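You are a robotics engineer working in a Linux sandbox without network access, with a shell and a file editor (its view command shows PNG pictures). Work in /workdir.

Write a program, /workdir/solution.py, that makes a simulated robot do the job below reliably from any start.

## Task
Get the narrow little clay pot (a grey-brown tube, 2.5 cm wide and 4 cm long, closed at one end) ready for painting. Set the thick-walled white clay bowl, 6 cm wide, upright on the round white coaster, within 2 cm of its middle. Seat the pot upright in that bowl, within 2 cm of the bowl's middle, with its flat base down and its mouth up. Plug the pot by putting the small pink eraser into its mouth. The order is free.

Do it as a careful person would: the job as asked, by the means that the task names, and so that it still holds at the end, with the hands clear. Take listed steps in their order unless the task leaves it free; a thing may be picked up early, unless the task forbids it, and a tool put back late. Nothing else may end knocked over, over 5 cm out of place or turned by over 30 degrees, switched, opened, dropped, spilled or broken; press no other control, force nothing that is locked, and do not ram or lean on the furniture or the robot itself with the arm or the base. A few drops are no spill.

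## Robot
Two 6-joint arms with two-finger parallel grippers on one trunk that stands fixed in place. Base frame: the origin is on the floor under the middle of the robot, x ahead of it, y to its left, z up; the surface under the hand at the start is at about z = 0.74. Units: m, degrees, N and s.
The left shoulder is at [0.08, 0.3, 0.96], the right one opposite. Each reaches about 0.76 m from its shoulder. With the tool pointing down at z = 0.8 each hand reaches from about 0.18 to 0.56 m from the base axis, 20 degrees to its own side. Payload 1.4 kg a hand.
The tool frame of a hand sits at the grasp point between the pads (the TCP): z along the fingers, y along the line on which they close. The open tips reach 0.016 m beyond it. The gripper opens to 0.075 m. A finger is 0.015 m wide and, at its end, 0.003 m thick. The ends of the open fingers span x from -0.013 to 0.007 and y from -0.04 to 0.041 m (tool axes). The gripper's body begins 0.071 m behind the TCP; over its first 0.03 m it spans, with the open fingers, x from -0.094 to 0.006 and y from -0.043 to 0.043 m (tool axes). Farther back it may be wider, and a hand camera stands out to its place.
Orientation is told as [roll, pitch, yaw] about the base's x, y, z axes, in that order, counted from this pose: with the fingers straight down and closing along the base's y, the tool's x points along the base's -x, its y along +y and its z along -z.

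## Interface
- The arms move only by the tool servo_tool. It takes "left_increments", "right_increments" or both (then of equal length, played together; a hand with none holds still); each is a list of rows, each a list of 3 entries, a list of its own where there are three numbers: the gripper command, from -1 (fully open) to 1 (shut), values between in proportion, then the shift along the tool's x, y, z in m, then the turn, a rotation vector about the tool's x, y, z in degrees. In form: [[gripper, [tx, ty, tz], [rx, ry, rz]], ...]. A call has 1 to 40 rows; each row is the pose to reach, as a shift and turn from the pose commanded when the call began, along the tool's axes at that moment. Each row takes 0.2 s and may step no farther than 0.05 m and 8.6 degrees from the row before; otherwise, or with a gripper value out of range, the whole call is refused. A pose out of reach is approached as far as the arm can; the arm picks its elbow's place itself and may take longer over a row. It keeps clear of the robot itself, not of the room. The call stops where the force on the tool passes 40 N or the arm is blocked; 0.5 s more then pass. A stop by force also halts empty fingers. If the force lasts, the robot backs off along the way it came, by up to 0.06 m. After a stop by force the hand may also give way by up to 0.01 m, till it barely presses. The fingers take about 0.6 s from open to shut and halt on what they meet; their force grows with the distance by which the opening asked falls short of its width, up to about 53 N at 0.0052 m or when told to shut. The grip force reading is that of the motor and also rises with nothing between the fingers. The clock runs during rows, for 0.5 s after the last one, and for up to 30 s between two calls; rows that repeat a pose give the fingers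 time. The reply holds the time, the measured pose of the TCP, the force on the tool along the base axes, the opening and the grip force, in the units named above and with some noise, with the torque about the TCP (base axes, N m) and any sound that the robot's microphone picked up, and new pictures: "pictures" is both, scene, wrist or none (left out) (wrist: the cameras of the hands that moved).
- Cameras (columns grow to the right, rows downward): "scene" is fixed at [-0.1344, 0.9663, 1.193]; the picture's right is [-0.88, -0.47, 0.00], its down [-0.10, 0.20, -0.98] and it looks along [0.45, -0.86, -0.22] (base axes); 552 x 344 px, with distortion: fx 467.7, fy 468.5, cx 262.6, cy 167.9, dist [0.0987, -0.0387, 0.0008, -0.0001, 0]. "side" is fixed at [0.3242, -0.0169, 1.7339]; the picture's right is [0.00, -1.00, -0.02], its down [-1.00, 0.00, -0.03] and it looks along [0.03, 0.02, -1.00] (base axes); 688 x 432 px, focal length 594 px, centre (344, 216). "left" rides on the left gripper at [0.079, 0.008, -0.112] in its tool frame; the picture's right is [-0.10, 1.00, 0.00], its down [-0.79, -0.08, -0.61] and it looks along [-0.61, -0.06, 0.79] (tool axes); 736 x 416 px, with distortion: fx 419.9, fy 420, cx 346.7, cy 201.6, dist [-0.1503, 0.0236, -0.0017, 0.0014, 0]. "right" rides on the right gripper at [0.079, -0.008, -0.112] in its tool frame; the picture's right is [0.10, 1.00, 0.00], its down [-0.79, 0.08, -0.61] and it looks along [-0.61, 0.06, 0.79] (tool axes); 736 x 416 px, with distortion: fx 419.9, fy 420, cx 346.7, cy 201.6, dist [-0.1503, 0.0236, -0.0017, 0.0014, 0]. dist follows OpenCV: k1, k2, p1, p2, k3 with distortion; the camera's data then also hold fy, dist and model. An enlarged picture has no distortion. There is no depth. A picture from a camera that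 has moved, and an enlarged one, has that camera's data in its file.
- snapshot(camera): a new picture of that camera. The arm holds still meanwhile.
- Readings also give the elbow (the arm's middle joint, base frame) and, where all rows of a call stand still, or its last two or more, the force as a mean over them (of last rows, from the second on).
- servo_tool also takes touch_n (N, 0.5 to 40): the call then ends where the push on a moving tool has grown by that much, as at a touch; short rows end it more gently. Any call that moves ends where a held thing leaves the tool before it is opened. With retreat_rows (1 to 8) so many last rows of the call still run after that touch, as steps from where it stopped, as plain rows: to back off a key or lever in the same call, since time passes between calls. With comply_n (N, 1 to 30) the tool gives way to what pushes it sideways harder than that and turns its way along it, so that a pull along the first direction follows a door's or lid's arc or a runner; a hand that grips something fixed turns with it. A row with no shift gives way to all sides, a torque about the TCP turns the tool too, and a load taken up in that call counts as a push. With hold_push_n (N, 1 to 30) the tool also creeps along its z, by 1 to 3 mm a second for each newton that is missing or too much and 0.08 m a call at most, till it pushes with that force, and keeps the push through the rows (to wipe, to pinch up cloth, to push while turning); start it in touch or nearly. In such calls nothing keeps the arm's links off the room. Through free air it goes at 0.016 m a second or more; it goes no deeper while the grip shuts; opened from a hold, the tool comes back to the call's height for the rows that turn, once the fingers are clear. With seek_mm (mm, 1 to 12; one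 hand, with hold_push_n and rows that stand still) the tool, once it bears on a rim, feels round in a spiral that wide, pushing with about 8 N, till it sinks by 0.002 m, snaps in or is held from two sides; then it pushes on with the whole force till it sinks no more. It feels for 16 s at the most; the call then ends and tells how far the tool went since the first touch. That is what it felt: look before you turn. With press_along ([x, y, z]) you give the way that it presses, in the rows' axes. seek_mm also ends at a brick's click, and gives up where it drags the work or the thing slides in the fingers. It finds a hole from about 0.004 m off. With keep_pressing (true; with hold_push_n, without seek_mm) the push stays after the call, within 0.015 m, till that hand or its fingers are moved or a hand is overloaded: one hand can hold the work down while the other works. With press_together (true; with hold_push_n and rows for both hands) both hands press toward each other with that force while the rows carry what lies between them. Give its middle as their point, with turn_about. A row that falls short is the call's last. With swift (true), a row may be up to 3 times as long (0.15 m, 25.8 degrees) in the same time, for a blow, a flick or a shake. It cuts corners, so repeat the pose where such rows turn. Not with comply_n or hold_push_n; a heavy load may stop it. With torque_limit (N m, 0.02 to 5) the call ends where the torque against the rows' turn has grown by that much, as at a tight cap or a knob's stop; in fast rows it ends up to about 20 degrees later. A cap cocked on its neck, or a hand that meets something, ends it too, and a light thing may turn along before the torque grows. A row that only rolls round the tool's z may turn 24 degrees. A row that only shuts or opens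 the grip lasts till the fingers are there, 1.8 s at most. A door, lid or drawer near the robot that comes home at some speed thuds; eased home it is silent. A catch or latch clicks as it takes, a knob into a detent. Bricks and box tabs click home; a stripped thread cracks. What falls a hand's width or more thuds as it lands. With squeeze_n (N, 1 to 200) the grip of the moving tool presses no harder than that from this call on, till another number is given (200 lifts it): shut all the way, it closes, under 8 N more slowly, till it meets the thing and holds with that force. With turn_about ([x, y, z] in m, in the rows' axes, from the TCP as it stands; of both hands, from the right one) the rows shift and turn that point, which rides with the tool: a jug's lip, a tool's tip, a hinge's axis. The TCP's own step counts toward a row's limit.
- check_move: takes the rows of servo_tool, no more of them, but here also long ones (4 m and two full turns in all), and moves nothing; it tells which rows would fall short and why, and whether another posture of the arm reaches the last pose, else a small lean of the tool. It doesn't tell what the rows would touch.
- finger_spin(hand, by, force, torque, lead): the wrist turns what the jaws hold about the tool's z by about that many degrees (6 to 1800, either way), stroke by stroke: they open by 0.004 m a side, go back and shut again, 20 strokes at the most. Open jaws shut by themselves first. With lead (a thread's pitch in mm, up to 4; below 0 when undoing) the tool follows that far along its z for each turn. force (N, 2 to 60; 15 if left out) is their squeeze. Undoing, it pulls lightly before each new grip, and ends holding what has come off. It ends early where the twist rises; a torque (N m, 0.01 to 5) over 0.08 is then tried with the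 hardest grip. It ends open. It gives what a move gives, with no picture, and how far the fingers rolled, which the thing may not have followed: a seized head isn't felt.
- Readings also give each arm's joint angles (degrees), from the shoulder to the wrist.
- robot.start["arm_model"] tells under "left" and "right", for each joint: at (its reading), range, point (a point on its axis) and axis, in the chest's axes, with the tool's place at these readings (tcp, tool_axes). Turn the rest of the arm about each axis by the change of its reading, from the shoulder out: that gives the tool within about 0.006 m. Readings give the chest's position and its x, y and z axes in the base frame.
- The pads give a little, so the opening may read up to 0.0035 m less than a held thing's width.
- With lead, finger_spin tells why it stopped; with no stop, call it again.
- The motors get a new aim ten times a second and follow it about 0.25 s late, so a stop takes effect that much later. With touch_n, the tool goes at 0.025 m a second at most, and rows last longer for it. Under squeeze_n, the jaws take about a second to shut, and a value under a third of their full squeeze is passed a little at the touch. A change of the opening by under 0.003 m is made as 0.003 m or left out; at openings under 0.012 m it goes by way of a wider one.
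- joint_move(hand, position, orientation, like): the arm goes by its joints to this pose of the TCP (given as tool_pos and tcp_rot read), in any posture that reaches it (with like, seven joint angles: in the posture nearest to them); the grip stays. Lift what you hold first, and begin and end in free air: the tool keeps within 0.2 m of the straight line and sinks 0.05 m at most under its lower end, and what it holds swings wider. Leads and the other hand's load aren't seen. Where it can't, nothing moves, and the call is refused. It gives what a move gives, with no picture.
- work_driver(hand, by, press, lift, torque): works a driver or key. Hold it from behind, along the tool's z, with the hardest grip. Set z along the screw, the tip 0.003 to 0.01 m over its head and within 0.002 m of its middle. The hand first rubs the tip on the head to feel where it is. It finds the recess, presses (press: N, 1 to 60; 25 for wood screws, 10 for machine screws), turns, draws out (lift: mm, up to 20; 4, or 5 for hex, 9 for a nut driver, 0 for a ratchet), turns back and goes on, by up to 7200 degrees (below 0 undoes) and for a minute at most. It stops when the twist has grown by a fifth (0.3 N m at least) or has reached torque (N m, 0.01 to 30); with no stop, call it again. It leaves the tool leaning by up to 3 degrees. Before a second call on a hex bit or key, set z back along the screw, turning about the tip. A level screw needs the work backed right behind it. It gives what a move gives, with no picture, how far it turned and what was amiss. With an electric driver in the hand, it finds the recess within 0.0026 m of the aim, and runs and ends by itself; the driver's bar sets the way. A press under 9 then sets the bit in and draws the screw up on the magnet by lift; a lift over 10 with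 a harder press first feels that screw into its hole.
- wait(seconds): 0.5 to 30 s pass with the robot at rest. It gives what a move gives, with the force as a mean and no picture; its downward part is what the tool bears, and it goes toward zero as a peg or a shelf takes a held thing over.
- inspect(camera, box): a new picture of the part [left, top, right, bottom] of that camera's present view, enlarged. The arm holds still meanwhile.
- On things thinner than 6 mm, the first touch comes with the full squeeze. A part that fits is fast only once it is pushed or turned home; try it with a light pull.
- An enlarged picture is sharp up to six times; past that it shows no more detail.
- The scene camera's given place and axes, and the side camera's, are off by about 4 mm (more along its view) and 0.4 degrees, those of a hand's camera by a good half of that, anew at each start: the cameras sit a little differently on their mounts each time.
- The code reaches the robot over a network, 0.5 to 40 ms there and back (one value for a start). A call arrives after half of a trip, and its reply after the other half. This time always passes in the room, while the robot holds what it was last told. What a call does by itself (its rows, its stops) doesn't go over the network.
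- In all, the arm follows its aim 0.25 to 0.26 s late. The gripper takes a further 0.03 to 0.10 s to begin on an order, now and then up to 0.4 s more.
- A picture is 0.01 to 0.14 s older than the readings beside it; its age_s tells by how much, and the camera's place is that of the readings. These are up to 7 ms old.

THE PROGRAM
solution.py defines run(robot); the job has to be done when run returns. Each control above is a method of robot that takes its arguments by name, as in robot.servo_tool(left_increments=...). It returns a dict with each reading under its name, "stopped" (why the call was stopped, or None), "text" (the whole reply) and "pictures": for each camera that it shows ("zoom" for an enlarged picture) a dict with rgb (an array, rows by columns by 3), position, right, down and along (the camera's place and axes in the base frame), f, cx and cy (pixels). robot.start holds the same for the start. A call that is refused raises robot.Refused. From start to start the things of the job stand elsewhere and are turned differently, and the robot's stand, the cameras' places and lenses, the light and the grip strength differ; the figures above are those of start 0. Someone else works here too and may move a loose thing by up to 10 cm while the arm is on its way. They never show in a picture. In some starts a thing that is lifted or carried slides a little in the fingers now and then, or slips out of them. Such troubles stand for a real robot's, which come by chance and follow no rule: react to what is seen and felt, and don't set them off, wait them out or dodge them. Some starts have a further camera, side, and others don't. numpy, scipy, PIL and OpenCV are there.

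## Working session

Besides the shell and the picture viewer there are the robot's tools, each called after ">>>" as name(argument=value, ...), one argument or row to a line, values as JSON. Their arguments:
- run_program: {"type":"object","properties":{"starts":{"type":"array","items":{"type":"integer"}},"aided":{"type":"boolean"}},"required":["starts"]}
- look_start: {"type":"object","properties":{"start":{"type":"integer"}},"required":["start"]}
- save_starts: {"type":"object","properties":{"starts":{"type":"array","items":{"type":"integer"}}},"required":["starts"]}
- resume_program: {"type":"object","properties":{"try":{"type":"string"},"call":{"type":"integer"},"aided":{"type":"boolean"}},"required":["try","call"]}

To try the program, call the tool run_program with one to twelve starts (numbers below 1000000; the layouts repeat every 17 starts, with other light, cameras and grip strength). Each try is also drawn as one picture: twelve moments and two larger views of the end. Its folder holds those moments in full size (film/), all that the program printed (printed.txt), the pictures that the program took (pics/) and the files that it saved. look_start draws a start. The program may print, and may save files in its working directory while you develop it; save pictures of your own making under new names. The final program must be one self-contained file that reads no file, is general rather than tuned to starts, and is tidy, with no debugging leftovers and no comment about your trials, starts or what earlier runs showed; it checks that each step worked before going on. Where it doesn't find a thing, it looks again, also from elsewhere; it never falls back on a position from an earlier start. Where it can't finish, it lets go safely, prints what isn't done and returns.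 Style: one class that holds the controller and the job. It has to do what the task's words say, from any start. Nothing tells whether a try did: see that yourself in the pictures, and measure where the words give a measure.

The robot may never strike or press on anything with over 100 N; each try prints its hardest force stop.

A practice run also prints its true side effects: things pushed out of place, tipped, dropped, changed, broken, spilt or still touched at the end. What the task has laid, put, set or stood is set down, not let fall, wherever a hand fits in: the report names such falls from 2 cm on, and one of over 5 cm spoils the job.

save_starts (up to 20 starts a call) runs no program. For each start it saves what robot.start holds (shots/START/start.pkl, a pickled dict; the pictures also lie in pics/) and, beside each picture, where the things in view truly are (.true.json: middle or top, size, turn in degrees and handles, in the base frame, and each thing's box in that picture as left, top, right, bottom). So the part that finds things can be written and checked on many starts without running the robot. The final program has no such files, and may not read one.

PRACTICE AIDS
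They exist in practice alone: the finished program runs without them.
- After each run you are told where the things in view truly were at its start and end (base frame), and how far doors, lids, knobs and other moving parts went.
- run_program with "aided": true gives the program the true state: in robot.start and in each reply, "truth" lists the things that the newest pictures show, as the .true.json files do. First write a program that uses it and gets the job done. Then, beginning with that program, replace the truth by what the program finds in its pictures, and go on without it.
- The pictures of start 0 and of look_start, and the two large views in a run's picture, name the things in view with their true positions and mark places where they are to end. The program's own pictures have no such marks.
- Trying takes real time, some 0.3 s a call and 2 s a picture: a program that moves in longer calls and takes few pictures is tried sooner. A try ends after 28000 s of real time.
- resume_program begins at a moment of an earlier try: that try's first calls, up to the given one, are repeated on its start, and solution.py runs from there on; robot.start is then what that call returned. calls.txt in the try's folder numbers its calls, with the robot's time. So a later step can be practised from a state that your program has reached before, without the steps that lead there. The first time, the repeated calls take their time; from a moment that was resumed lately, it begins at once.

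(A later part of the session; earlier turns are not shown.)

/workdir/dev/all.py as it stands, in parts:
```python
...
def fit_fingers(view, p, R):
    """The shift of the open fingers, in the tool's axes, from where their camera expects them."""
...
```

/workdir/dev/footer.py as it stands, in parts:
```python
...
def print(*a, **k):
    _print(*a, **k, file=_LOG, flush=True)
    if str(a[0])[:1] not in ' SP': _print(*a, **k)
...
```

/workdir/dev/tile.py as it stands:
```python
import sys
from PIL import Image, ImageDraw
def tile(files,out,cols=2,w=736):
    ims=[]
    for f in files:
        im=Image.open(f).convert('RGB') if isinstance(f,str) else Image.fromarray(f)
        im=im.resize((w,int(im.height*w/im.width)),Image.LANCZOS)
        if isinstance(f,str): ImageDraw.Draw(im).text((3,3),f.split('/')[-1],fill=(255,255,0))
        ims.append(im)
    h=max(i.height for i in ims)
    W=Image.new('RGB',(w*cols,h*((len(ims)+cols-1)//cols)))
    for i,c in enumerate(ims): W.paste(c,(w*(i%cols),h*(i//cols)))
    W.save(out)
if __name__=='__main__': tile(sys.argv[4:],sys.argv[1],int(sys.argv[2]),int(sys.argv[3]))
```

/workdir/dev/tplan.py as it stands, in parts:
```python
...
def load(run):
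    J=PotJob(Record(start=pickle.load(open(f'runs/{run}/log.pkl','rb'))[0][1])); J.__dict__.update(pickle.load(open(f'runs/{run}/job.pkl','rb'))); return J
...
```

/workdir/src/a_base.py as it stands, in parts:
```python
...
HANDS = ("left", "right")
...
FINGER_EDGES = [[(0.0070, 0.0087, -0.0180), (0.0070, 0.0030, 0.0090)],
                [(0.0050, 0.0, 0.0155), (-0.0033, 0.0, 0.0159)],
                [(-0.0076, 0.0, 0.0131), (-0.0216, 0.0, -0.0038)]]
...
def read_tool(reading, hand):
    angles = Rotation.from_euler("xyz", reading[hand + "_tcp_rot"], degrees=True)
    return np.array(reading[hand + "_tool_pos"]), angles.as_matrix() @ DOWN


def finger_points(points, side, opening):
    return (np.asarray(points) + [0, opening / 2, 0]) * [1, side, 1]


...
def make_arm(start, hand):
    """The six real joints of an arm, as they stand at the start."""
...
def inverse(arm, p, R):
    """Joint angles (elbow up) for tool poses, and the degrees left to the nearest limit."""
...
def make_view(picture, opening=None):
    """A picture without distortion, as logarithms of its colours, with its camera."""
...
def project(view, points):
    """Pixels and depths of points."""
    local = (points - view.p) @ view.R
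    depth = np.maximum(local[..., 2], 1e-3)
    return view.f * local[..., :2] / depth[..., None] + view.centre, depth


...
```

```bash
cd /workdir; cat src/g_job.py; cat dev/footer.py; cat dev/build.sh dev/lg.sh dev/sum.py
```

```text
    # ------------------------------------------------------------ carrying

    def pick(self, plan):
        """Take a thing as planned and lift it; False if it has gone or is not held."""
        name, hand, grip, R = plan.name, plan.hand, plan.grip, plan.R

        def grasp_pose():
            pose = self.things[name]
            axes = turn_onto(R @ grip.axis, pose.axis) @ R
            return pose.p - axes @ grip.p, axes

        self.park(self.other(hand))
        self.set_fingers(hand, gaping(name))
        p, R = grasp_pose()
        if not self.travel(hand, p + HOVER * UP, R):
            return False
        for rise in (HOVER, 0.018, 0):
            for _ in range(3):
                if rise < HOVER and not self.settle(hand, p + rise * UP, R, 0.0012 + 0.05 * rise):
                    return False
                view, = self.look([hand], middle(name, self.things[name]))
                if not self.refit(name, [view], loose(0.002, 0.0005 if view.located else 0.0015, 0.7, 4)):
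                    return False
                p, R = grasp_pose()
                if np.abs(p + rise * UP - self.tool(hand)[0]).max() < 0.002 + 0.1 * rise:
                    break
                if rise == HOVER and not self.glide({hand: (p + rise * UP, R)}, 0.01):
                    return False
        self.set_fingers(hand, 0, squeeze_n=SQUEEZE)
        grip = in_tool(self.things[name], *self.tool(hand))
        if abs(self.opening(hand) - 2 * radius_of(name) + 0.002) > 0.006:
            return False
        centre = middle(name, grip) * [1, 0, 1]
        axis = unit(grip.axis * [1, 0, 1])
        self.held = Record(name=name, hand=hand, width=self.opening(hand), source=self.things.pop(name),
                           grip=make_pose(centre - axis * height_of(name) / 2, axis))
        return self.raise_hand(hand, 0.02)

    def measure_held(self, own, observer=None):
        """The true pose of the held thing, which may have slid in the fingers; None if unseen."""
        name, hand = self.held.name, self.held.hand
        p, R = self.tool(hand)
        sliding = block_diag(R, R) @ np.diag([0.002, 0.0007, 0.002, 0.02, 0.09 if name in LONG else 0.015, 0.02])
        views = [own] + [observer] * (observer is not None and own.located)
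        fit = fit_thing(name, self.held_pose(), views, sliding, self.relief())
        if fit.share < FOUND[name]:
            return None
        self.held.grip = in_tool(fit.pose, p, R)
        if observer is not None and not own.located:
            seen = fit_thing(name, fit.pose, [observer], loose(0.003, 0.003, 1.5), self.relief())
            if seen.share > FOUND[name] and seen.count > 15:
                return seen.pose
        return fit.pose

    def leaving_pose(self, place, may_tilt):
        """The best pose of the tool for having the held thing at a place."""
        name, hand, grip = self.held.name, self.held.hand, self.held.grip
        tilts = np.radians([0, -5, 5, -10, 10, -14, 14] if may_tilt else [0])
        grips = Record(p=grip.p + 0 * tilts[:, None], axis=turn([0, 1, 0], tilts) @ grip.axis)
        p, R = tool_poses(grips, place)
        score = self.rate(hand, name, p, R, self.clearance_for(name)) - 1.4 * np.abs(tilts)[:, None]
        score += 0.01 * np.einsum("...ij,ij->...", R, self.tool(hand)[1])
        best = np.unravel_index(score.argmax(), score.shape)
        return p[best], R[best]

    def put(self, place, support=None):
        """Set the held thing down at a place on the table, or at its seat on a support."""
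        name, hand = self.held.name, self.held.hand
        watcher = self.other(hand)
        if self.measure_held(*self.look([hand], middle(name, self.held_pose()))) is None:
            return False
        p, R = self.leaving_pose(place, support is None and name in LONG and is_upright(place))
        above = 0.022 + (ENTRY[support] if support else 0)
        if not self.travel(hand, p + above * UP, R):
            return False
        target = place.p + (above - 0.015) * UP
        outlook = self.outlook(watcher, target, R @ SIGHT)
        if outlook is not None:
            self.travel(watcher, *outlook)
        gap, near = above, 0.004 + (ENTRY[support] if support else 0)
        for _ in range(9):
            own, observer = self.look([hand, watcher], target)
            pose = self.measure_held(own, observer)
            if pose is None:
                return False
            if support is not None:
                views = [own] * own.located + [observer]
                if not self.refit(support, views, loose(0.002, 0.0007, 2 if support == "pot" else 0.3)):
                    return False
                place = self.seat(support)
            p, R = self.tool(hand)
            way_up = place.axis if support else UP
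            turning = turn_onto(pose.axis, place.axis) if support else np.eye(3)
            low = pose.p[2] - hull_points(name, make_pose(pose.p, turning @ pose.axis))[:, 2].min()
            base = place.p if support else np.r_[place.p[:2], TABLE + low]
            p, R = base + turning @ (p - pose.p), turning @ R
            height = (pose.p - base) @ way_up
            aside = apart(pose.p, base + height * way_up)
            if aside < AIM[support] and height < near + 0.003:
                break
            if aside < 0.006 or not support:
                gap = near
            if not self.settle(hand, p + gap * way_up, R, min(0.7 * AIM[support], 0.002), 0.006):
                return False
        else:
            return False
        if support == "pot":
            tips = p + np.vstack(hand_parts(self.opening(hand))) @ R.T
            depth = ((tips - base) @ way_up).min() - ENTRY["pot"] - 0.0025
        else:
            depth = 0.004
        short = self.sink(hand, p, R, way_up, depth)
        if short is None or short > 0.0055:
            return False
        self.things[name] = make_pose(base, place.axis if support or is_upright(place) else pose.axis)
        self.let_go()
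        views = self.look(HANDS, middle(name, self.things[name]))
        if support == "pot":
            return self.refit("pot", views, loose(0.002, 0.002, 5, 5))
        return self.refit(name, views, loose(0.002, 0.002, 3, 5))

    def let_go(self):
        name, hand = self.held.name, self.held.hand
        self.held = None
        self.set_fingers(hand, gaping(name))
        self.raise_hand(hand, HOVER)

    # ------------------------------------------------------------ the job

    def seat(self, support):
        """The pose in which the next thing belongs on a support."""
        pose = self.things[support]
        if support == "pot":
            return make_pose(on_axis(pose, height_of("pot") - ENTRY["pot"]), pose.axis)
        return make_pose(on_axis(pose, floor_of(support)))

    def is_seated(self, name):
        pose, seat = self.things[name], self.seat(SUPPORTS[name])
        return apart(pose.p, seat.p) < 0.012 and is_upright(pose, 12)

    def next_carry(self):
        if not is_upright(self.things["pot"], 45):
            return self.plan("pot", make_pose(self.seat("coaster").p + floor_of("bowl") * UP))
        for name, support in SUPPORTS.items():
            if not self.is_seated(name):
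                return self.plan(name, self.seat(support))

    def run(self):
        surveyed, failures = False, 0
        for _ in range(12):
            if not surveyed:
                self.survey(TOUR)
            if len(self.things) < 4 - (self.held is not None):
                print("missing")
                break
            plan = self.next_carry() if self.held is None else plan
            if plan is None:
                break
            place = self.seat(SUPPORTS[plan.name]) if plan.final else plan.place
            surveyed = (self.held or self.pick(plan)) and self.put(place, SUPPORTS[plan.name] if plan.final else None)
            if not surveyed:
                print("failed")
                failures += 1
                if self.held is not None and not self.holding():
                    self.held = None
                if self.held is None:
                    self.set_fingers(plan.hand, gaping(plan.name))
                self.raise_hand(plan.hand, HOVER)
                if failures > 2:
                    break
        for hand in HANDS:
            self.park(hand)


def run(robot):
    PotJob(robot).run()


# ======== development logging
import pickle as _pk, time as _tm, traceback as _tb
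np.set_printoptions(precision=1, suppress=True, linewidth=200)
_LOG = open('log.txt', 'w'); _print = print
def print(*a, **k):
    _print(*a, **k, file=_LOG, flush=True)
    if str(a[0])[:1] not in ' SP': _print(*a, **k)
_D = Record(ims=[], job=None, quiet=False, truth={}, log=[], dumps=0, cmd=[])
_N = {'round clay coaster': 'coaster', 'clay pinch bowl': 'bowl', 'tall clay pot': 'pot', 'pink eraser': 'eraser'}
def _draw(view, name, pose, relief, text):
    pts, n, k = outline(name, pose, view); px = project(view, pts)[0]; seen = in_sight(view, pts, relief)
    c = project(view, middle(name, pose)); r = (radius_of(name) * 1.1 + height_of(name) * .4 + .008) * view.f / c[1]; S = 240
    s = S / 2 / r; M = np.array([[s, 0, S / 2 - s * c[0][0]], [0, s, S / 2 - s * c[0][1]]])
    im = cv2.warpAffine(view.rgb, M, (S, S), flags=cv2.INTER_LINEAR); im = np.uint8(np.clip(im * (220 / max(np.percentile(im, 98), 1)), 0, 255))
    for p, kk, ss in zip(np.clip(px @ M[:, :2].T + M[:, 2], -999, 999), k, seen):
        cv2.circle(im, (int(p[0] * 16), int(p[1] * 16)), 12, [(0, 255, 0), (0, 255, 255), (255, 255, 0)][int(kk)] if ss else (255, 0, 0), -1, cv2.LINE_AA, 4)
    cv2.putText(im, text, (2, 13), 0, .45, (0, 0, 0), 3); cv2.putText(im, text, (2, 13), 0, .45, (255, 255, 255), 1)
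    return im
_fit = fit_thing
def fit_thing(name, pose, views, spread, relief, *a, **k):
    f = _fit(name, pose, views, spread, relief, *a, **k)
    if not _D.quiet:
        n = len(_D.ims)
        print('    fit#%d %s share %.2f n %d moved' % (n, name, f.share, f.count), (middle(name, f.pose) - middle(name, pose)) * 1e3,
              'turned %.1f tilt %.1f base' % (degrees_between(f.pose.axis, pose.axis), degrees_between(f.pose.axis, UP)), (f.pose.p - [0, 0, TABLE]) * 1e3)
        for v in views[:2]: _D.ims.append(_draw(v, name, f.pose, relief, '%d %s %.2f' % (n, v.hand[0], f.share)))
        if len(views) < 3:
            slim = [Record(**{**{q: w for q, w in vars(v).items() if q not in ('free', 'modes')}, 'rgb': cv2.imencode('.jpg', v.rgb, [cv2.IMWRITE_JPEG_QUALITY, 97])[1], 'valid': cv2.imencode('.png', v.valid)[1]}) for v in views]
            _D.log.append((n, name, pose, slim, spread, cv2.imencode('.png', np.uint8(np.clip(relief * 1000, 0, 255)))[1], f, dict(_D.truth)))
    return f
def _wrap(name, before=None, after=None):
    old = getattr(PotJob, name)
    def new(self, *a, **k):
        s = before(self, *a, **k) if before else None
        r = old(self, *a, **k)
        if after: after(self, r, s, *a, **k)
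        return r
    setattr(PotJob, name, new)
def _sb(J, *a): _D.quiet = True
def _sa(J, r, s, *a):
    _D.quiet = False
    print('SURVEY', {k: (middle(k, v) * 1e3, v.axis) if not is_upright(v) else middle(k, v) * 1e3 for k, v in J.things.items()}, 'seats', {h: v * 1e3 for h, v in J.seats.items()})
    im = cv2.applyColorMap(np.clip(J.relief() / .05 * 200 + 30, 0, 255).astype(np.uint8), cv2.COLORMAP_TURBO)[::-1, ::-1]
    cv2.imwrite('relief%d.png' % _D.dumps, im)
    _pk.dump({**{k: v for k, v in vars(J).items() if k not in ('robot', 'views', 'reading')}, 'reading': {k: v for k, v in J.reading.items() if k != 'pictures'}}, open('state%d.pkl' % _D.dumps, 'wb')); _D.dumps += 1
_wrap('survey', _sb, _sa)
def _ga(J, r, s, goals, *a, **k):
    if _D.quiet and r: return
    for h, (p, R) in goals.items():
        q, Q = J.tool(h); print('  glide', h[0], 'to', (p - [0, 0, TABLE]) * 1e3, 'by', (p - s[h]) * 1e3, 'miss', (q - p) * 1e3, '%.1f' % np.degrees(np.linalg.norm(rotation_vector(Q @ R.T))), 'F', np.array(J.reading[h + '_wrist_force']), 'w %.1f' % (J.opening(h) * 1e3), J.reading.get('stopped') or '', '' if r else 'FALSE')
_wrap('glide', lambda J, goals, *a, **k: {h: J.tool(h)[0] for h in goals}, _ga)
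def _news():
    n = {k: (t['centre'], t['tilt']) for k, t in _D.truth.items() if _D.last.get(k) != (t['centre'], t['tilt'])}; _D.last.update(n); return n or ''
def _la(J, V, s, hands, *a):
    out = []
    for v, (p0, R0) in zip(V, s):
        p, R = J.tool(v.hand); out += [v.hand[0] + ('' if v.located else ' UNLOCATED'), (p - p0) * 1e3, '%.1f' % np.degrees(np.linalg.norm(rotation_vector(R @ R0.T)))]
    print('   look', *out, _news())
_D.last = {}
_wrap('look', lambda J, hands, *a: [J.tool(h) for h in hands], _la)
def _ea(J, r, s, h, p, R, *a):
    q, Q = J.tool(h); print('  settle', h[0], 'by', (p - s[0]) * 1e3, 'miss', (q - p) * 1e3, '%.1f' % np.degrees(np.linalg.norm(rotation_vector(Q @ R.T))), 'calls', len(_D.cmd) - s[1], '' if r else 'FALSE')
_wrap('settle', lambda J, h, *a: (J.tool(h)[0], len(_D.cmd)), _ea)
def _kb(J, h, p, *a): _D.trace = []; return p
def _ka(J, r, s, *a): print('  sink', None if r is None else '%.1f' % (r * 1e3), *[(t - s) * 1e3 for t in _D.trace]); _D.trace = []
_D.trace = []
_wrap('sink', _kb, _ka)
_wrap('nudge', None, lambda J, r, s, h, *a: _D.trace.append(J.tool(h)[0]))
def _pa(J, r, s, *a):
    if r is None: return print('PLAN none')
    print('PLAN', r.name, r.hand, 'lean %.0f' % np.degrees(np.arctan2(-r.grip.axis[0], -r.grip.axis[2])), 'z', np.round(r.R[:, 2], 2).tolist(), '->', middle(r.name, r.place) * 1e3, r.place.axis, r.final, 'v %.2f' % r.value, 't %.0f' % J.reading['clock'])
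_wrap('plan', None, _pa)
_wrap('set_fingers', None, lambda J, r, s, h, o, **k: print('  fingers', h[0], '%.1f -> %.1f' % (o * 1e3, J.opening(h) * 1e3), 'force', J.reading[h + '_gripper_force'], J.reading.get('stopped') or ''))
_wrap('pick', None, lambda J, r, s, *a: print(' PICK', r))
_wrap('put', None, lambda J, r, s, *a: print(' PUT', r))
class _Robot:
    def __init__(s, r): s.r = r; s.start = r.start; s.Refused = r.Refused
    def __getattr__(s, n):
        def call(**k):
            r = getattr(s.r, n)(**k)
            for t in r.get('truth') or []:
                if t['name'] in _N: _D.truth[_N[t['name']]] = t
            _D.cmd.append((n, k, {q: w for q, w in r.items() if q not in ('pictures', 'truth')}))
            for line in r['text'].split('\n'):
                if 'sound' in line.lower() or 'heard' in line.lower(): print('  SOUND', line[:200])
            return r
        return call
_run = run
def run(robot):
    t0 = _tm.time()
    try: _run(_Robot(robot))
    except Exception: print(_tb.format_exc())
    print('time %.0f cpu %.0f' % (_tm.time() - t0, _tm.process_time()))
    for k in range(0, len(_D.ims), 48):
        ims = _D.ims[k:k + 48]; ims += [ims[0] * 0] * (-len(ims) % 8)
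        cv2.imwrite('fits%d.jpg' % (k // 48), np.vstack([np.hstack(ims[i:i + 8]) for i in range(0, len(ims), 8)])[..., ::-1])
    _pk.dump(_D.log, open('fits.pkl', 'wb')); _pk.dump(_D.cmd, open('cmd.pkl', 'wb'))
cd /workdir; cat src/[a-z]_*.py > solution.py; [ "$1" = final ] || cat dev/footer.py >> solution.py; python -m py_compile solution.py && wc -l solution.py
# lg.sh run from-pattern [lines]
sed -n "/$2/,\$p" /workdir/runs/$1/log.txt | grep -v "^  glide" | sed 's/  */ /g; s/\[ /[/g' | head -${3:-30} | cut -c1-${4:-260}
# summary of runs: outcome by the last truth in the log, and events
import sys,glob,re,pickle,numpy as np
for d in sorted(sum([glob.glob('/workdir/runs/%s*'%a) for a in sys.argv[1:]],[])):
    try: L=open(d+'/log.txt').read().split('\n')
    except Exception: print(d,'no log'); continue
    ev=[]
    for l in L:
        if l.startswith('PLAN'): w=l.split(); ev.append('%s/%s%s(%s)'%(w[1],w[2][0],'' if 'True' in l else '>spot',w[-3]) if len(w)>3 else 'noplan')
        elif l.startswith('SURVEY'): ev.append('S')
        elif l.startswith((' PICK False',' PUT False','Traceback','missing','!')): ev.append(l.strip()[:60])
        elif 'SOUND' in l: ev.append('snd')
    T={}
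    for l in L:
        for m in re.finditer(r"'(\w+)': \((\[[^\]]*\]), (\d+)\)",l): T[m[1]]=(np.array(eval(m[2]))*1e3,int(m[3]))
    o=''
    if len(T)==4:
        f=lambda a,b:'%.0f,%+.0f,t%d'%(np.linalg.norm((T[a][0]-T[b][0])[:2]),T[a][0][2]-T[b][0][2],T[a][1])
        o='bowl %s pot %s eraser %s'%(f('bowl','coaster'),f('pot','bowl'),f('eraser','pot'))
    print(d.split('/')[-1],o,'|',' '.join(ev),'|',[l for l in L if l.startswith('time')])
```

```bash
cd /workdir; python dev/sum.py 015; grep -n "^PLAN\|^SURVEY" runs/015_start6/log.txt runs/015_start7/log.txt | cut -c1-330; python - <<'E'
import pickle,numpy as np
s=pickle.load(open('shots/6/start.pkl','rb'))
m=s['arm_model']['left']; print(np.round(m['range'])); print(np.round(m['at'],1))
E
ls runs/015_start6 runs/015_start6/film | head -40; cat dev/lib.py dev/tplan.py
```

```text
015_start0 bowl 0,+13,t0 pot 1,+21,t5 eraser 1,+15,t6 | S pot/r>spot(0.59) bowl/l(0.95) pot/r(1.08) eraser/l(0.95) | ['time 370 cpu 91']
015_start1 bowl 1,+13,t0 pot 2,+20,t11 eraser 1,+42,t3 | S pot/l>spot(0.49) bowl/l(1.08) pot/l(1.08) eraser/l(1.04) PUT False S PUT False S PUT False | ['time 668 cpu 211']
015_start2 bowl 1,+13,t0 pot 2,+20,t11 eraser 3,+53,t10 | S pot/r>spot(0.55) pot/r>spot(0.79) bowl/l(1.02) pot/r(1.06) eraser/l(0.72) PUT False S PUT False S PUT False | ['time 562 cpu 177']
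015_start5 bowl 1,+13,t1 pot 1,+21,t3 eraser 1,+10,t2 | S bowl/r(0.20) pot/l>spot(0.14) pot/r(1.06) eraser/l(0.74) | ['time 376 cpu 84']
015_start6 bowl 5,+13,t0 pot 2,+20,t8 eraser 1,+15,t8 | S bowl/l(0.47) pot/r>spot(0.47) PUT False S PUT False S pot/r(1.08) eraser/l(0.86) | ['time 647 cpu 184']
015_start7 bowl 1,+13,t0 pot 10,+21,t31 eraser 17,+21,t72 | S bowl/r(1.11) pot/r(1.03) eraser/r(0.89) PUT False S pot/r>spot(-0.02) PICK False S missing | ['time 500 cpu 156']
runs/015_start6/log.txt:1:SURVEY {'bowl': array([487.8, 218.5, 749.9]), 'coaster': array([525.9,  -7. , 743.5]), 'pot': array([514.6, -61.2, 760.1]), 'eraser': array([618.1, 182.4, 751.7])} seats {'left': array([-0.4,  0.1,  1.8]), 'right': array([-7. , -0.6,  2.2])}
runs/015_start6/log.txt:2:PLAN bowl left lean 35 z [0.2, 0.54, -0.81] -> [525.9  -6.9 756.4] [0. 0. 1.] True v 0.47 t 24
runs/015_start6/log.txt:42:PLAN pot right lean -0 z [0.0, -0.01, -1.0] -> [ 539. -285.  760.] [0. 0. 1.] False v 0.47 t 104
runs/015_start6/log.txt:74:SURVEY {'bowl': array([525.3, -12.7, 756.4]), 'coaster': array([526.2,  -7.6, 743.6]), 'eraser': array([618. , 182.4, 751.7])} seats {'left': array([-0.6, -0.1,  2.1]), 'right': array([-7.1, -0.2,  1.8])}
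runs/015_start6/log.txt:89:SURVEY {'bowl': array([525.3, -12.7, 756.3]), 'coaster': array([526.3,  -7.4, 743.6]), 'eraser': array([618.1, 182.4, 751.6])} seats {'left': array([-0.4, -0. ,  2.1]), 'right': array([-7.1, -0.2,  1.8])}
runs/015_start6/log.txt:109:PLAN pot right lean 25 z [0.42, -0.03, -0.91] -> [525.3 -12.7 777.1] [0. 0. 1.] True v 1.08 t 330
runs/015_start6/log.txt:150:PLAN eraser left lean 35 z [0.58, -0.1, -0.81] -> [530.3 -15.2 800.5] [ 0.1 -0.1  1. ] True v 0.86 t 398
runs/015_start7/log.txt:1:SURVEY {'bowl': array([384. ,  56.9, 749.9]), 'coaster': array([ 429.1, -160.7,  743.3]), 'pot': array([ 408.6, -207.5,  759.6]), 'eraser': array([506.7,  43.3, 751.9])} seats {'left': array([ 1.3, -2. , -3.1]), 'right': array([-1.3,  1. ,  0.6])}
runs/015_start7/log.txt:2:PLAN bowl right lean 10 z [0.12, 0.14, -0.98] -> [ 429.1 -160.7  756.2] [0. 0. 1.] True v 1.11 t 24
runs/015_start7/log.txt:38:PLAN pot right lean 20 z [0.01, 0.33, -0.94] -> [ 429.7 -162.3  777.8] [0. 0. 1.] True v 1.03 t 100
runs/015_start7/log.txt:77:PLAN eraser right lean 35 z [0.58, 0.0, -0.81] -> [ 431.1 -162.1  800.7] [-0. -0.  1.] True v 0.89 t 160
runs/015_start7/log.txt:118:SURVEY {'bowl': array([ 431.6, -159.7,  756.4]), 'coaster': array([ 430.7, -157.6,  743.5]), 'pot': (array([ 410.9, -335.1,  759.3]), array([ 0.,  0., -1.])), 'eraser': array([ 444.4, -155.7,  801.4])} seats {'left': array([ 1.3, -1.8, -3.6]), 'right': array([-1.3,  1. ,  0.4])}
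runs/015_start7/log.txt:119:PLAN pot right lean 110 z [-0.16, -0.92, -0.34] -> [441.   39.  752.4] [0.9 0.5 0. ] False v -0.02 t 260
runs/015_start7/log.txt:132:SURVEY {'eraser': (array([ 486.9, -134.8,  748.1]), array([-0.4,  0.9,  0. ]))} seats {'left': array([ 1.3, -1.8, -3.6]), 'right': array([-1.3,  1. ,  0.4])}
[[-148.  173.]
 [ -88.  118.]
 [   0.    0.]
 [   2.  175.]
 [ -88.   88.]
 [   2.  178.]
 [-118.  118.]]
[ 0.3 26.8  0.  93.3 60.  89.6 -0.2]
runs/015_start6:
calls.txt
cmd.pkl
film
film.png
fits.pkl
fits0.jpg
fits1.jpg
log.txt
pics
printed.txt
relief0.png
relief1.png
relief2.png
solution.py
state0.pkl
state1.pkl
state2.pkl

runs/015_start6/film:
00_0s.png
01_24s.png
02_62s.png
03_84s.png
04_101s.png
05_132s.png
06_157s.png
07_223s.png
08_287s.png
09_356s.png
10_418s.png
11_508s.png
import sys,pickle,time,glob,os
os.chdir('/workdir'); sys.path.insert(0,'/workdir/dev')
exec(compile(''.join(open(f).read() for f in sorted(glob.glob('src/[a-z]_*.py'))),'/workdir/dev/all.py','exec'))
open('dev/all.py','w').write(''.join(open(f).read() for f in sorted(glob.glob('src/[a-z]_*.py'))))
from tile import tile
np.set_printoptions(precision=2,suppress=True,linewidth=200)
def show(G):
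    im=cv2.applyColorMap(np.clip(np.nan_to_num(G)/.05*200+30,0,255).astype(np.uint8),cv2.COLORMAP_TURBO); im[np.isnan(G)]=0
    return np.ascontiguousarray(im[::-1,::-1,::-1])
NAMES={'coaster':'round clay coaster','bowl':'clay pinch bowl','pot':'tall clay pot','eraser':'pink eraser'}
from lib import *
def load(run):
    J=PotJob(Record(start=pickle.load(open(f'runs/{run}/log.pkl','rb'))[0][1])); J.__dict__.update(pickle.load(open(f'runs/{run}/job.pkl','rb'))); return J
def desc(R):
    return 'z%s x%s'%(R[:,2],R[:,0])
for run in sys.argv[1:] or ['005_start3','005_start11','005_start14','005_start15','005_start4','005_start10']:
    J=load(run); print(run,{k:(middle(k,v),v.axis) if k=='pot' else v.p for k,v in J.things.items()})
    for k in range(8):
        t0=time.time(); pl=J.next_carry()
        if pl is None: print('   end',time.time()-t0); break
        lean=np.degrees(np.arctan2(-pl.grip.axis[0],-pl.grip.axis[2]))
        print('  ',pl.name,pl.hand,'lean %.0f'%lean,'grip',pl.grip.p*1e3,desc(pl.R),'->',middle(pl.name,pl.place),pl.place.axis,pl.final,'v %.2f t %.1f'%(pl.value,time.time()-t0))
        J.things[pl.name]=pl.place
```

View /workdir/runs/015_start6/relief0.png

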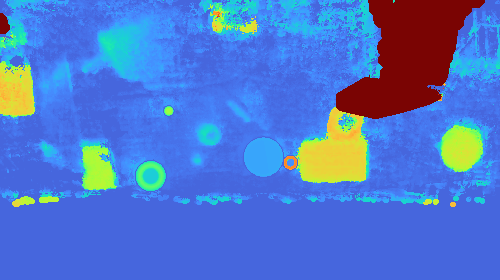

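View /workdir/runs/015_start6/film.png

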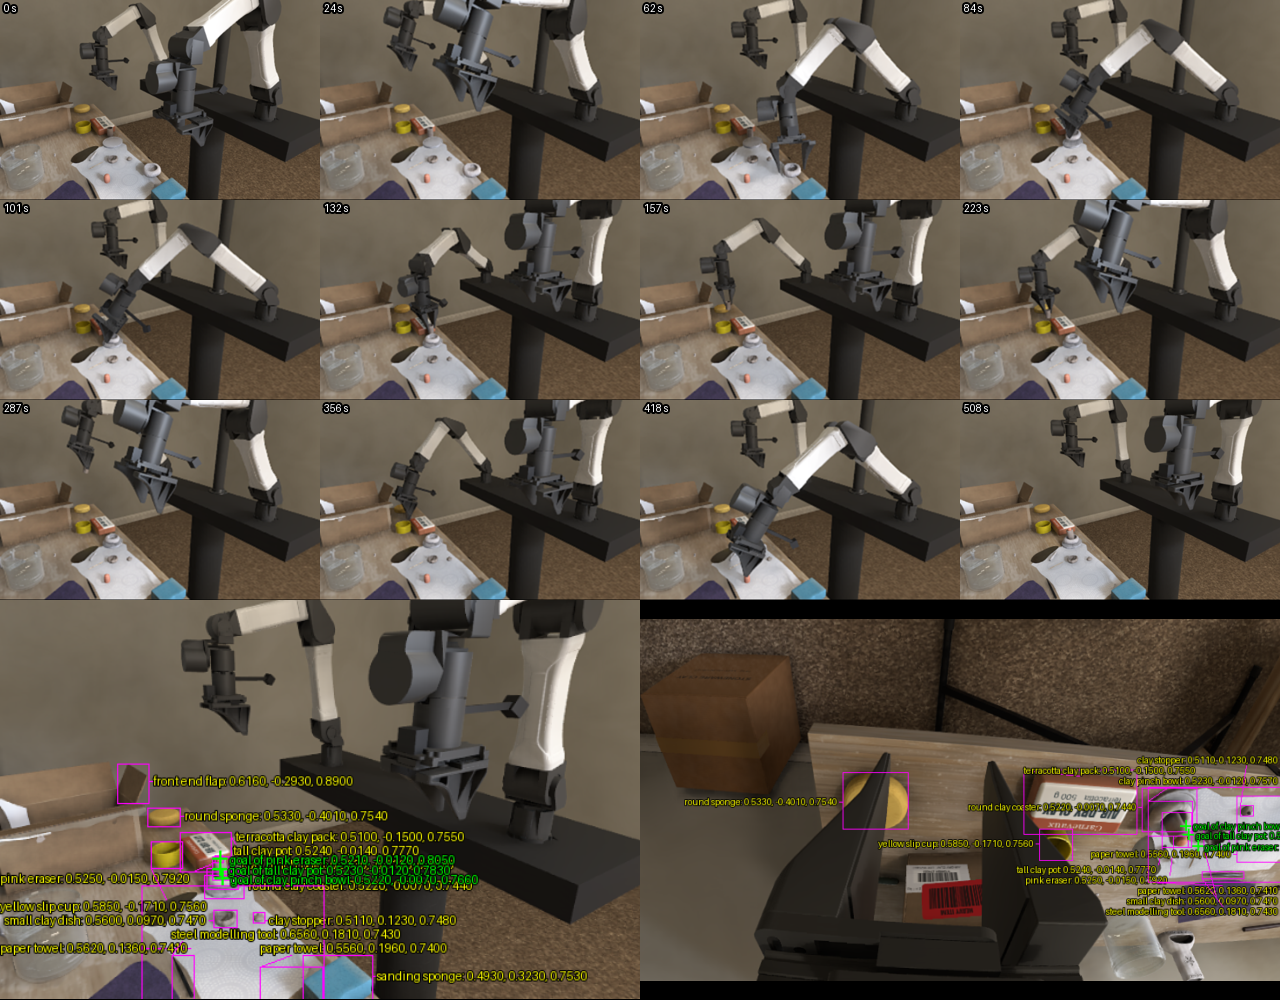

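```bash
cd /workdir; sed -n 119,132p runs/015_start7/log.txt | sed 's/  */ /g' | cut -c1-260; python - <<'E'
import sys; sys.path.insert(0,'dev')
from lib import *
C=pickle.load(open('runs/015_start7/cmd.pkl','rb'))
for i,(n,k,r) in enumerate(C):
    if n=='servo_tool' and 255<r['clock']<300:
        print(i,round(r['clock'],1),{a:len(b) for a,b in k.items() if 'incr' in a},r['right_joint angles'],r['stopped'], [l for l in r['text'].split('\n') if 'short' in l or 'reach' in l or 'clear' in l][:2])
E
```

```text
PLAN pot right lean 110 z [-0.16, -0.92, -0.34] -> [441. 39. 752.4] [0.9 0.5 0. ] False v -0.02 t 260
 glide l to [330. 340. 240.] by [-193. 62.8 -19.3] miss [-1.6 -4.1 0.3] 0.3 F [3.8 0.6 1.4] w 74.9 
 fingers r 40.6 -> 41.9 force 0.1 
 glide r to [ 517.7 -277.5 270.7] by [0. 0. 8.1] miss [-0.4 -0.9 -0.8] 0.3 F [-12.8 -0.9 -5.3] w 41.9 
 glide r to [ 412.9 -323.4 270.7] by [-104.3 -44.9 0.8] miss [ 45.4 17.7 -66.5] 28.9 F [ 9.5 5.6 -0.3] w 41.9 
 glide r to [ 412.9 -323.4 60.7] by [ -45.4 -17.7 -143.5] miss [10.2 5.5 20.1] 3.8 F [-1.1 -0.7 11. ] w 41.6 
 look r [1.3 1.1 1. ] 0.8 {'bowl': ([0.412, -0.153, 0.757], 0), 'coaster': ([0.411, -0.152, 0.744], 0), 'pot': ([0.422, -0.154, 0.778], 31), 'eraser': ([0.439, -0.151, 0.799], 72)}
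 fit#50 pot share 0.45 n 106 moved [ 1.8 -0.3 0. ] turned 0.2 tilt 179.8 base [ 412.8 -335.3 40. ]
 glide r to [ 414.8 -323.7 61.4] by [ -9.7 -6.9 -20.4] miss [14.7 9.5 16.3] 4.5 F [1.1 1.3 0. ] w 41.9 stopped in row 5 (right hand): the force on the tool passed its limit at 40 N (the readings are from after the stop); the commanded pose is now the measured 
 PICK False
failed
 fingers r 40.6 -> 41.9 force 0.0 
 glide r to [ 430.1 -312.7 121.1] by [ 0. 0. 45.] miss [ 4.6 3.2 -16.9] 7.2 F [ 4.5 2.4 -2.4] w 41.9 
SURVEY {'eraser': (array([ 486.9, -134.8, 748.1]), array([-0.4, 0.9, 0. ]))} seats {'left': array([ 1.3, -1.8, -3.6]), 'right': array([-1.3, 1. , 0.4])}
218 255.4 {'left_increments': 9, 'right_increments': 9} [20.8, 38.0, 0.0, 48.9, 69.0, 92.9, 4.7] None []
221 257.7 {'left_increments': 8, 'right_increments': 8} [12.3, 39.8, 0.0, 46.0, 73.0, 92.7, 3.2] None []
224 259.7 {'left_increments': 7, 'right_increments': 7} [3.7, 37.0, 0.0, 50.5, 72.6, 92.5, 2.7] None []
227 292.1 {'left_increments': 9} [3.7, 36.8, 0.0, 50.7, 72.5, 92.5, 2.6] None []
228 292.9 {'right_increments': 1} [3.7, 36.8, 0.0, 50.8, 72.7, 92.5, 2.6] None []
229 296.0 {'right_increments': 3} [3.6, 36.8, 0.0, 50.5, 72.9, 92.6, 2.6] None []
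230 297.1 {'right_increments': 2} [3.6, 37.2, 0.0, 48.0, 74.8, 92.8, 2.6] None []
```

```bash
cd /workdir; python - <<'E'
import sys; sys.path.insert(0,'dev')
from lib import *
C=pickle.load(open('runs/015_start7/cmd.pkl','rb'))
for i,(n,k,r) in enumerate(C):
    if n=='servo_tool' and 230<i<240:
        print(i,round(r['clock'],1),{a:len(b) for a,b in k.items() if 'incr' in a},r['right_joint angles'],r['right_elbow'],r['stopped'])
print(C[231][2]['text'][:900])
arm=make_arm(pickle.load(open('shots/7/start.pkl','rb')),'right')
print(np.degrees(arm.at),np.degrees(arm.limits).T)
print(np.degrees(inverse(arm,*read_tool(C[231][2],'right'))[0]))
E
```

```text
231 301.7 {'right_increments': 20} [21.3, 51.0, 0.0, 66.0, 88.2, 144.4, -30.8] [0.2699, -0.2183, 1.1261] None
232 303.6 {'right_increments': 7} [22.0, 72.3, 0.0, 68.7, 89.5, 145.4, -31.2] [0.3119, -0.1981, 1.0401] None
236 307.2 {'right_increments': 5} [22.7, 74.0, 0.0, 67.5, 90.3, 147.3, -33.8] [0.3128, -0.194, 1.033] stopped in row 5 (right hand): the force on the tool passed its limit at 40 N (the readings are from after the stop); the commanded pose is now the measured one
237 307.9 {'right_increments': 1} [22.8, 74.1, 0.0, 67.0, 89.7, 146.9, -32.9] [0.313, -0.194, 1.0318] None
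238 309.1 {'right_increments': 3} [22.8, 74.1, 0.0, 67.0, 89.7, 146.9, -32.9] [0.313, -0.194, 1.0318] None
239 310.8 {'right_increments': 6} [22.7, 67.4, 0.0, 69.6, 87.7, 146.2, -31.6] [0.3032, -0.198, 1.0619] None
clock: 301.7
left_tool_pos: [0.3275, 0.3361, 0.9802]
left_tcp_rot: [0.8, 0.5, -0.2]
left_wrist_force: [3.8, -0.4, 1.2]
left_wrist_torque: [0.02, -0.01, 0.05]
left_grip_width: 0.0749
left_gripper_force: 0.0
left_joint angles: [-6.1, 9.4, 0.0, 94.4, 76.6, 90.9, -6.3]
left_elbow: [0.1229, 0.3069, 1.22]
right_tool_pos: [0.4601, -0.3027, 0.9462]
right_tcp_rot: [-38.1, 48.0, 47.8]
right_wrist_force: [9.5, 5.6, -0.3]
right_wrist_torque: [0.05, -0.02, -0.1]
right_grip_width: 0.0419
right_gripper_force: 0.0
right_joint angles: [21.3, 51.0, 0.0, 66.0, 88.2, 144.4, -30.8]
right_elbow: [0.2699, -0.2183, 1.1261]
right joints allow a turn about the tool's z of: [0.0, -80.0]
chest position: [0.0, -0.0001, 0.96]
chest axes: [[1.0, 0.0, 0.0], [0.0, 1.0, 0.0], [0.0, 0.0, 1.0]]
[-0.25 26.79 93.27 59.86 90.37 -0.3 ] [[-148.  -88.    2.  -88.    2. -118.]
 [ 173.  118.  175.   88.  178.  118.]]
[ 21.38  51.13  65.85  88.34 144.37 -30.73]
```

```bash
cd /workdir; python - <<'E'
import cv2,numpy as np
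d='runs/015_start7/'
a=[cv2.imread(d+'relief%d.png'%i) for i in range(3)]
import glob
f=sorted(glob.glob(d+'film/*.png'))[-1]
b=cv2.imread(f); print(b.shape)
b=cv2.resize(b,(500,280))
cv2.imwrite('/tmp/a.png',np.vstack([np.hstack(a[:2]),np.hstack([a[2],b])]))
E
tail -5 runs/015_start7/log.txt | cut -c1-300; ls runs/015_start7/pics | tail -22 | tr '\n' ' '
```

```text
(400, 640, 3)
SURVEY {'eraser': (array([ 486.9, -134.8,  748.1]), array([-0.4,  0.9,  0. ]))} seats {'left': array([ 1.3, -1.8, -3.6]), 'right': array([-1.3,  1. ,  0.4])}
missing
  glide l to [330. 340. 240.] by [-189.6   65.8  -15.7] miss [-1.2 -3.6 -0.8] 0.3 F [3.6 0.1 2. ] w 74.9  
  glide r to [ 330. -340.  240.] by [-187.3  -64.6  -17.7] miss [3.4 0.1 4.2] 1.4 F [1.4 0.7 0.2] w 74.6  
time 500 cpu 156
289_right.json 289_right.png 291_left.json 291_left.png 292_right.json 292_right.png 294_left.json 294_left.png 295_right.json 295_right.png 297_left.json 297_left.png 298_right.json 298_right.png 300_left.json 300_left.png 301_right.json 301_right.png 303_left.json 303_left.png 304_right.json 304_right.png 
```

View /tmp/a.png

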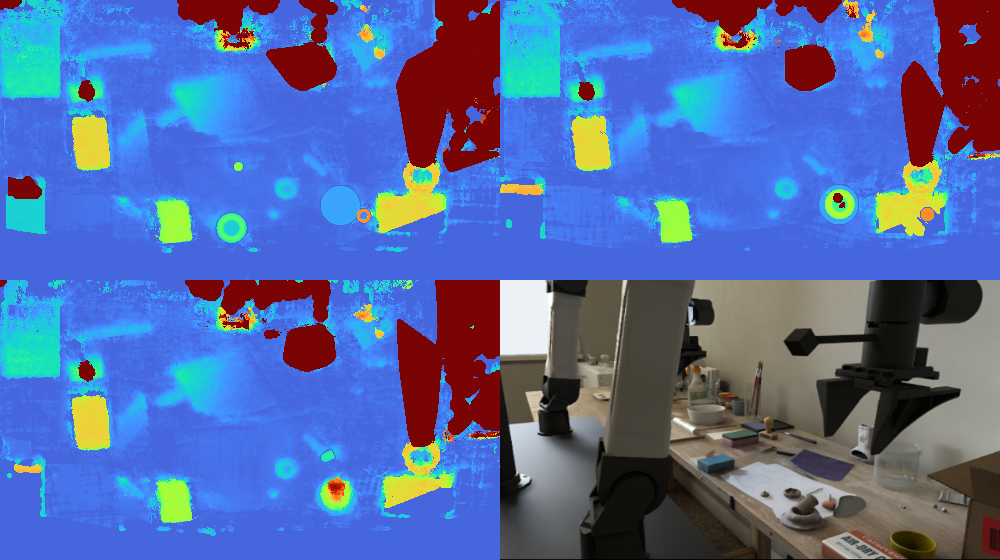

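```bash
cd /workdir; cat > dev/fing2.py <<'E'
from lib import *
ims=[]
for n in range(37):
    s=pickle.load(open(f'shots/{n}/start.pkl','rb')); o=[]
    for h in HANDS:
        v=make_view(s['pictures'][h],s[h+'_grip_width']); p,R=read_tool(s,h)
        seat,share=fit_fingers(v,p,R); o+=[seat*1e3,'%.2f'%share]
        if (n,h) in [(6,'right'),(6,'left'),(7,'left')]:
            im=cv2.resize(np.uint8(np.clip(255*(v.rgb/255)**.6,0,255)),None,fx=2,fy=2)
            for side in(-1,1):
                for e in FINGER_EDGES:
                    for c,d in(((255,0,0),0*seat),((0,255,0),seat)):
                        for q in project(v,p+(np.linspace(*finger_points(e,side,v.opening),10)+d)@R.T)[0]: cv2.circle(im,(int(q[0]*2+1),int(q[1]*2+1)),2,c,-1)
            ims.append(im[330:830,350:1300])
    print(n,*o)
cv2.imwrite('/tmp/a.png',np.vstack(ims)[...,::-1])
E
python dev/fing2.py | sed 's/  */ /g' | head -40
```

```text
0 [-1.39 -0.24 -0.58] 0.90 [-3.56 1.62 1.47] 0.79
1 [ 1.05 -0.3 -1.83] 0.91 [-3.12 3.92 2.1 ] 0.88
2 [-1.54 -2.7 3.64] 0.90 [-2.83 2.34 3.54] 0.82
3 [-0.54 2.54 -0.18] 0.87 [-2. -0.4 -1.37] 0.86
4 [-0.25 0.6 -2.39] 0.88 [ 2.82 0.4 -3.63] 0.89
5 [-1.11 -0.68 0.65] 0.90 [-3.27 0.37 0.13] 0.88
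6 [-0.41 -0. 2.48] 0.88 [-7.61 -0.04 2.2 ] 0.80
7 [ 1.33 -1.88 -3.44] 0.91 [-1.34 0.99 0.59] 0.80
8 [-0.18 0.31 1.78] 0.88 [ 2.03 -2.66 0.17] 0.85
9 [ 2.55 -0.6 0. ] 0.76 [ 0.48 -0.77 1.92] 0.81
10 [-1.36 -1.19 0.16] 0.89 [ 0.8 -3.35 -1.27] 0.83
11 [-1.03 2.76 1.45] 0.84 [ 0.21 -2.28 6.13] 0.77
12 [1.06 0.76 0.04] 0.91 [-0.97 -0.44 -0.09] 0.91
13 [-0.95 -4.52 -3.12] 0.90 [-1.49 -0.12 2.01] 0.80
14 [ 1.47 -0.95 -0.44] 0.86 [-3.04 0.89 2.34] 0.74
15 [ 2.65 3.34 -3.79] 0.89 [-0.97 0.59 1.64] 0.81
16 [ 2.03 -1.07 -0.79] 0.89 [ 2.23 -0.48 -0.24] 0.88
17 [ 1.01 -0.42 -1.8 ] 0.91 [ 3.22 1.73 -1.73] 0.78
18 [-3.38 -0.08 -1.47] 0.91 [-3.82 1.5 2.99] 0.89
19 [ 0.92 -2.95 -3. ] 0.90 [ 0.71 -0.76 -3.59] 0.85
20 [-2.08 -3.25 -0.34] 0.89 [-2.71 -0.37 -2.75] 0.86
21 [-0.06 -1.76 -3.37] 0.91 [-1.16 -1.67 0.84] 0.88
22 [-2.48 0.24 -0.66] 0.90 [ 1.93 -0.1 2.56] 0.85
23 [ 1.11 -0.6 -2.57] 0.87 [-1.28 -1.16 1.49] 0.77
24 [ 0.23 1.38 -0.45] 0.90 [-2.33 -2.91 -1.7 ] 0.86
25 [ 3.83 -1.39 -3.26] 0.88 [-1.5 -1.28 0.41] 0.85
26 [-2.34 -1.35 -1.35] 0.81 [-2.12 -1.78 2.04] 0.79
27 [-2.17 -2.33 1.73] 0.85 [ 0.51 -3.1 -0.43] 0.87
28 [ 2.27 -0.4 -0.62] 0.90 [ 4.01 0.61 -0.75] 0.78
29 [-0.45 2.23 0.09] 0.89 [ 2. -0.84 0.16] 0.90
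30 [ 0.88 -2.92 0.11] 0.90 [ 1.67 -0.35 -1.91] 0.79
31 [ 1.93 -1.33 -3.1 ] 0.75 [-1.99 0.33 -5.03] 0.84
32 [-2.31 0.34 -4.62] 0.88 [-2.6 -0.05 3.25] 0.80
33 [ 2.32 -1.99 -3.61] 0.86 [-1.2 -0. -0.35] 0.83
34 [-3.27 -2.71 1.5 ] 0.85 [ 1.04 -0.5 -0.77] 0.81
35 [-1.59 -0.56 4.44] 0.86 [-0.81 -3.07 -2.85] 0.87
36 [-1.43 -0.33 3.1 ] 0.90 [-0.48 3.65 0.39] 0.81
```

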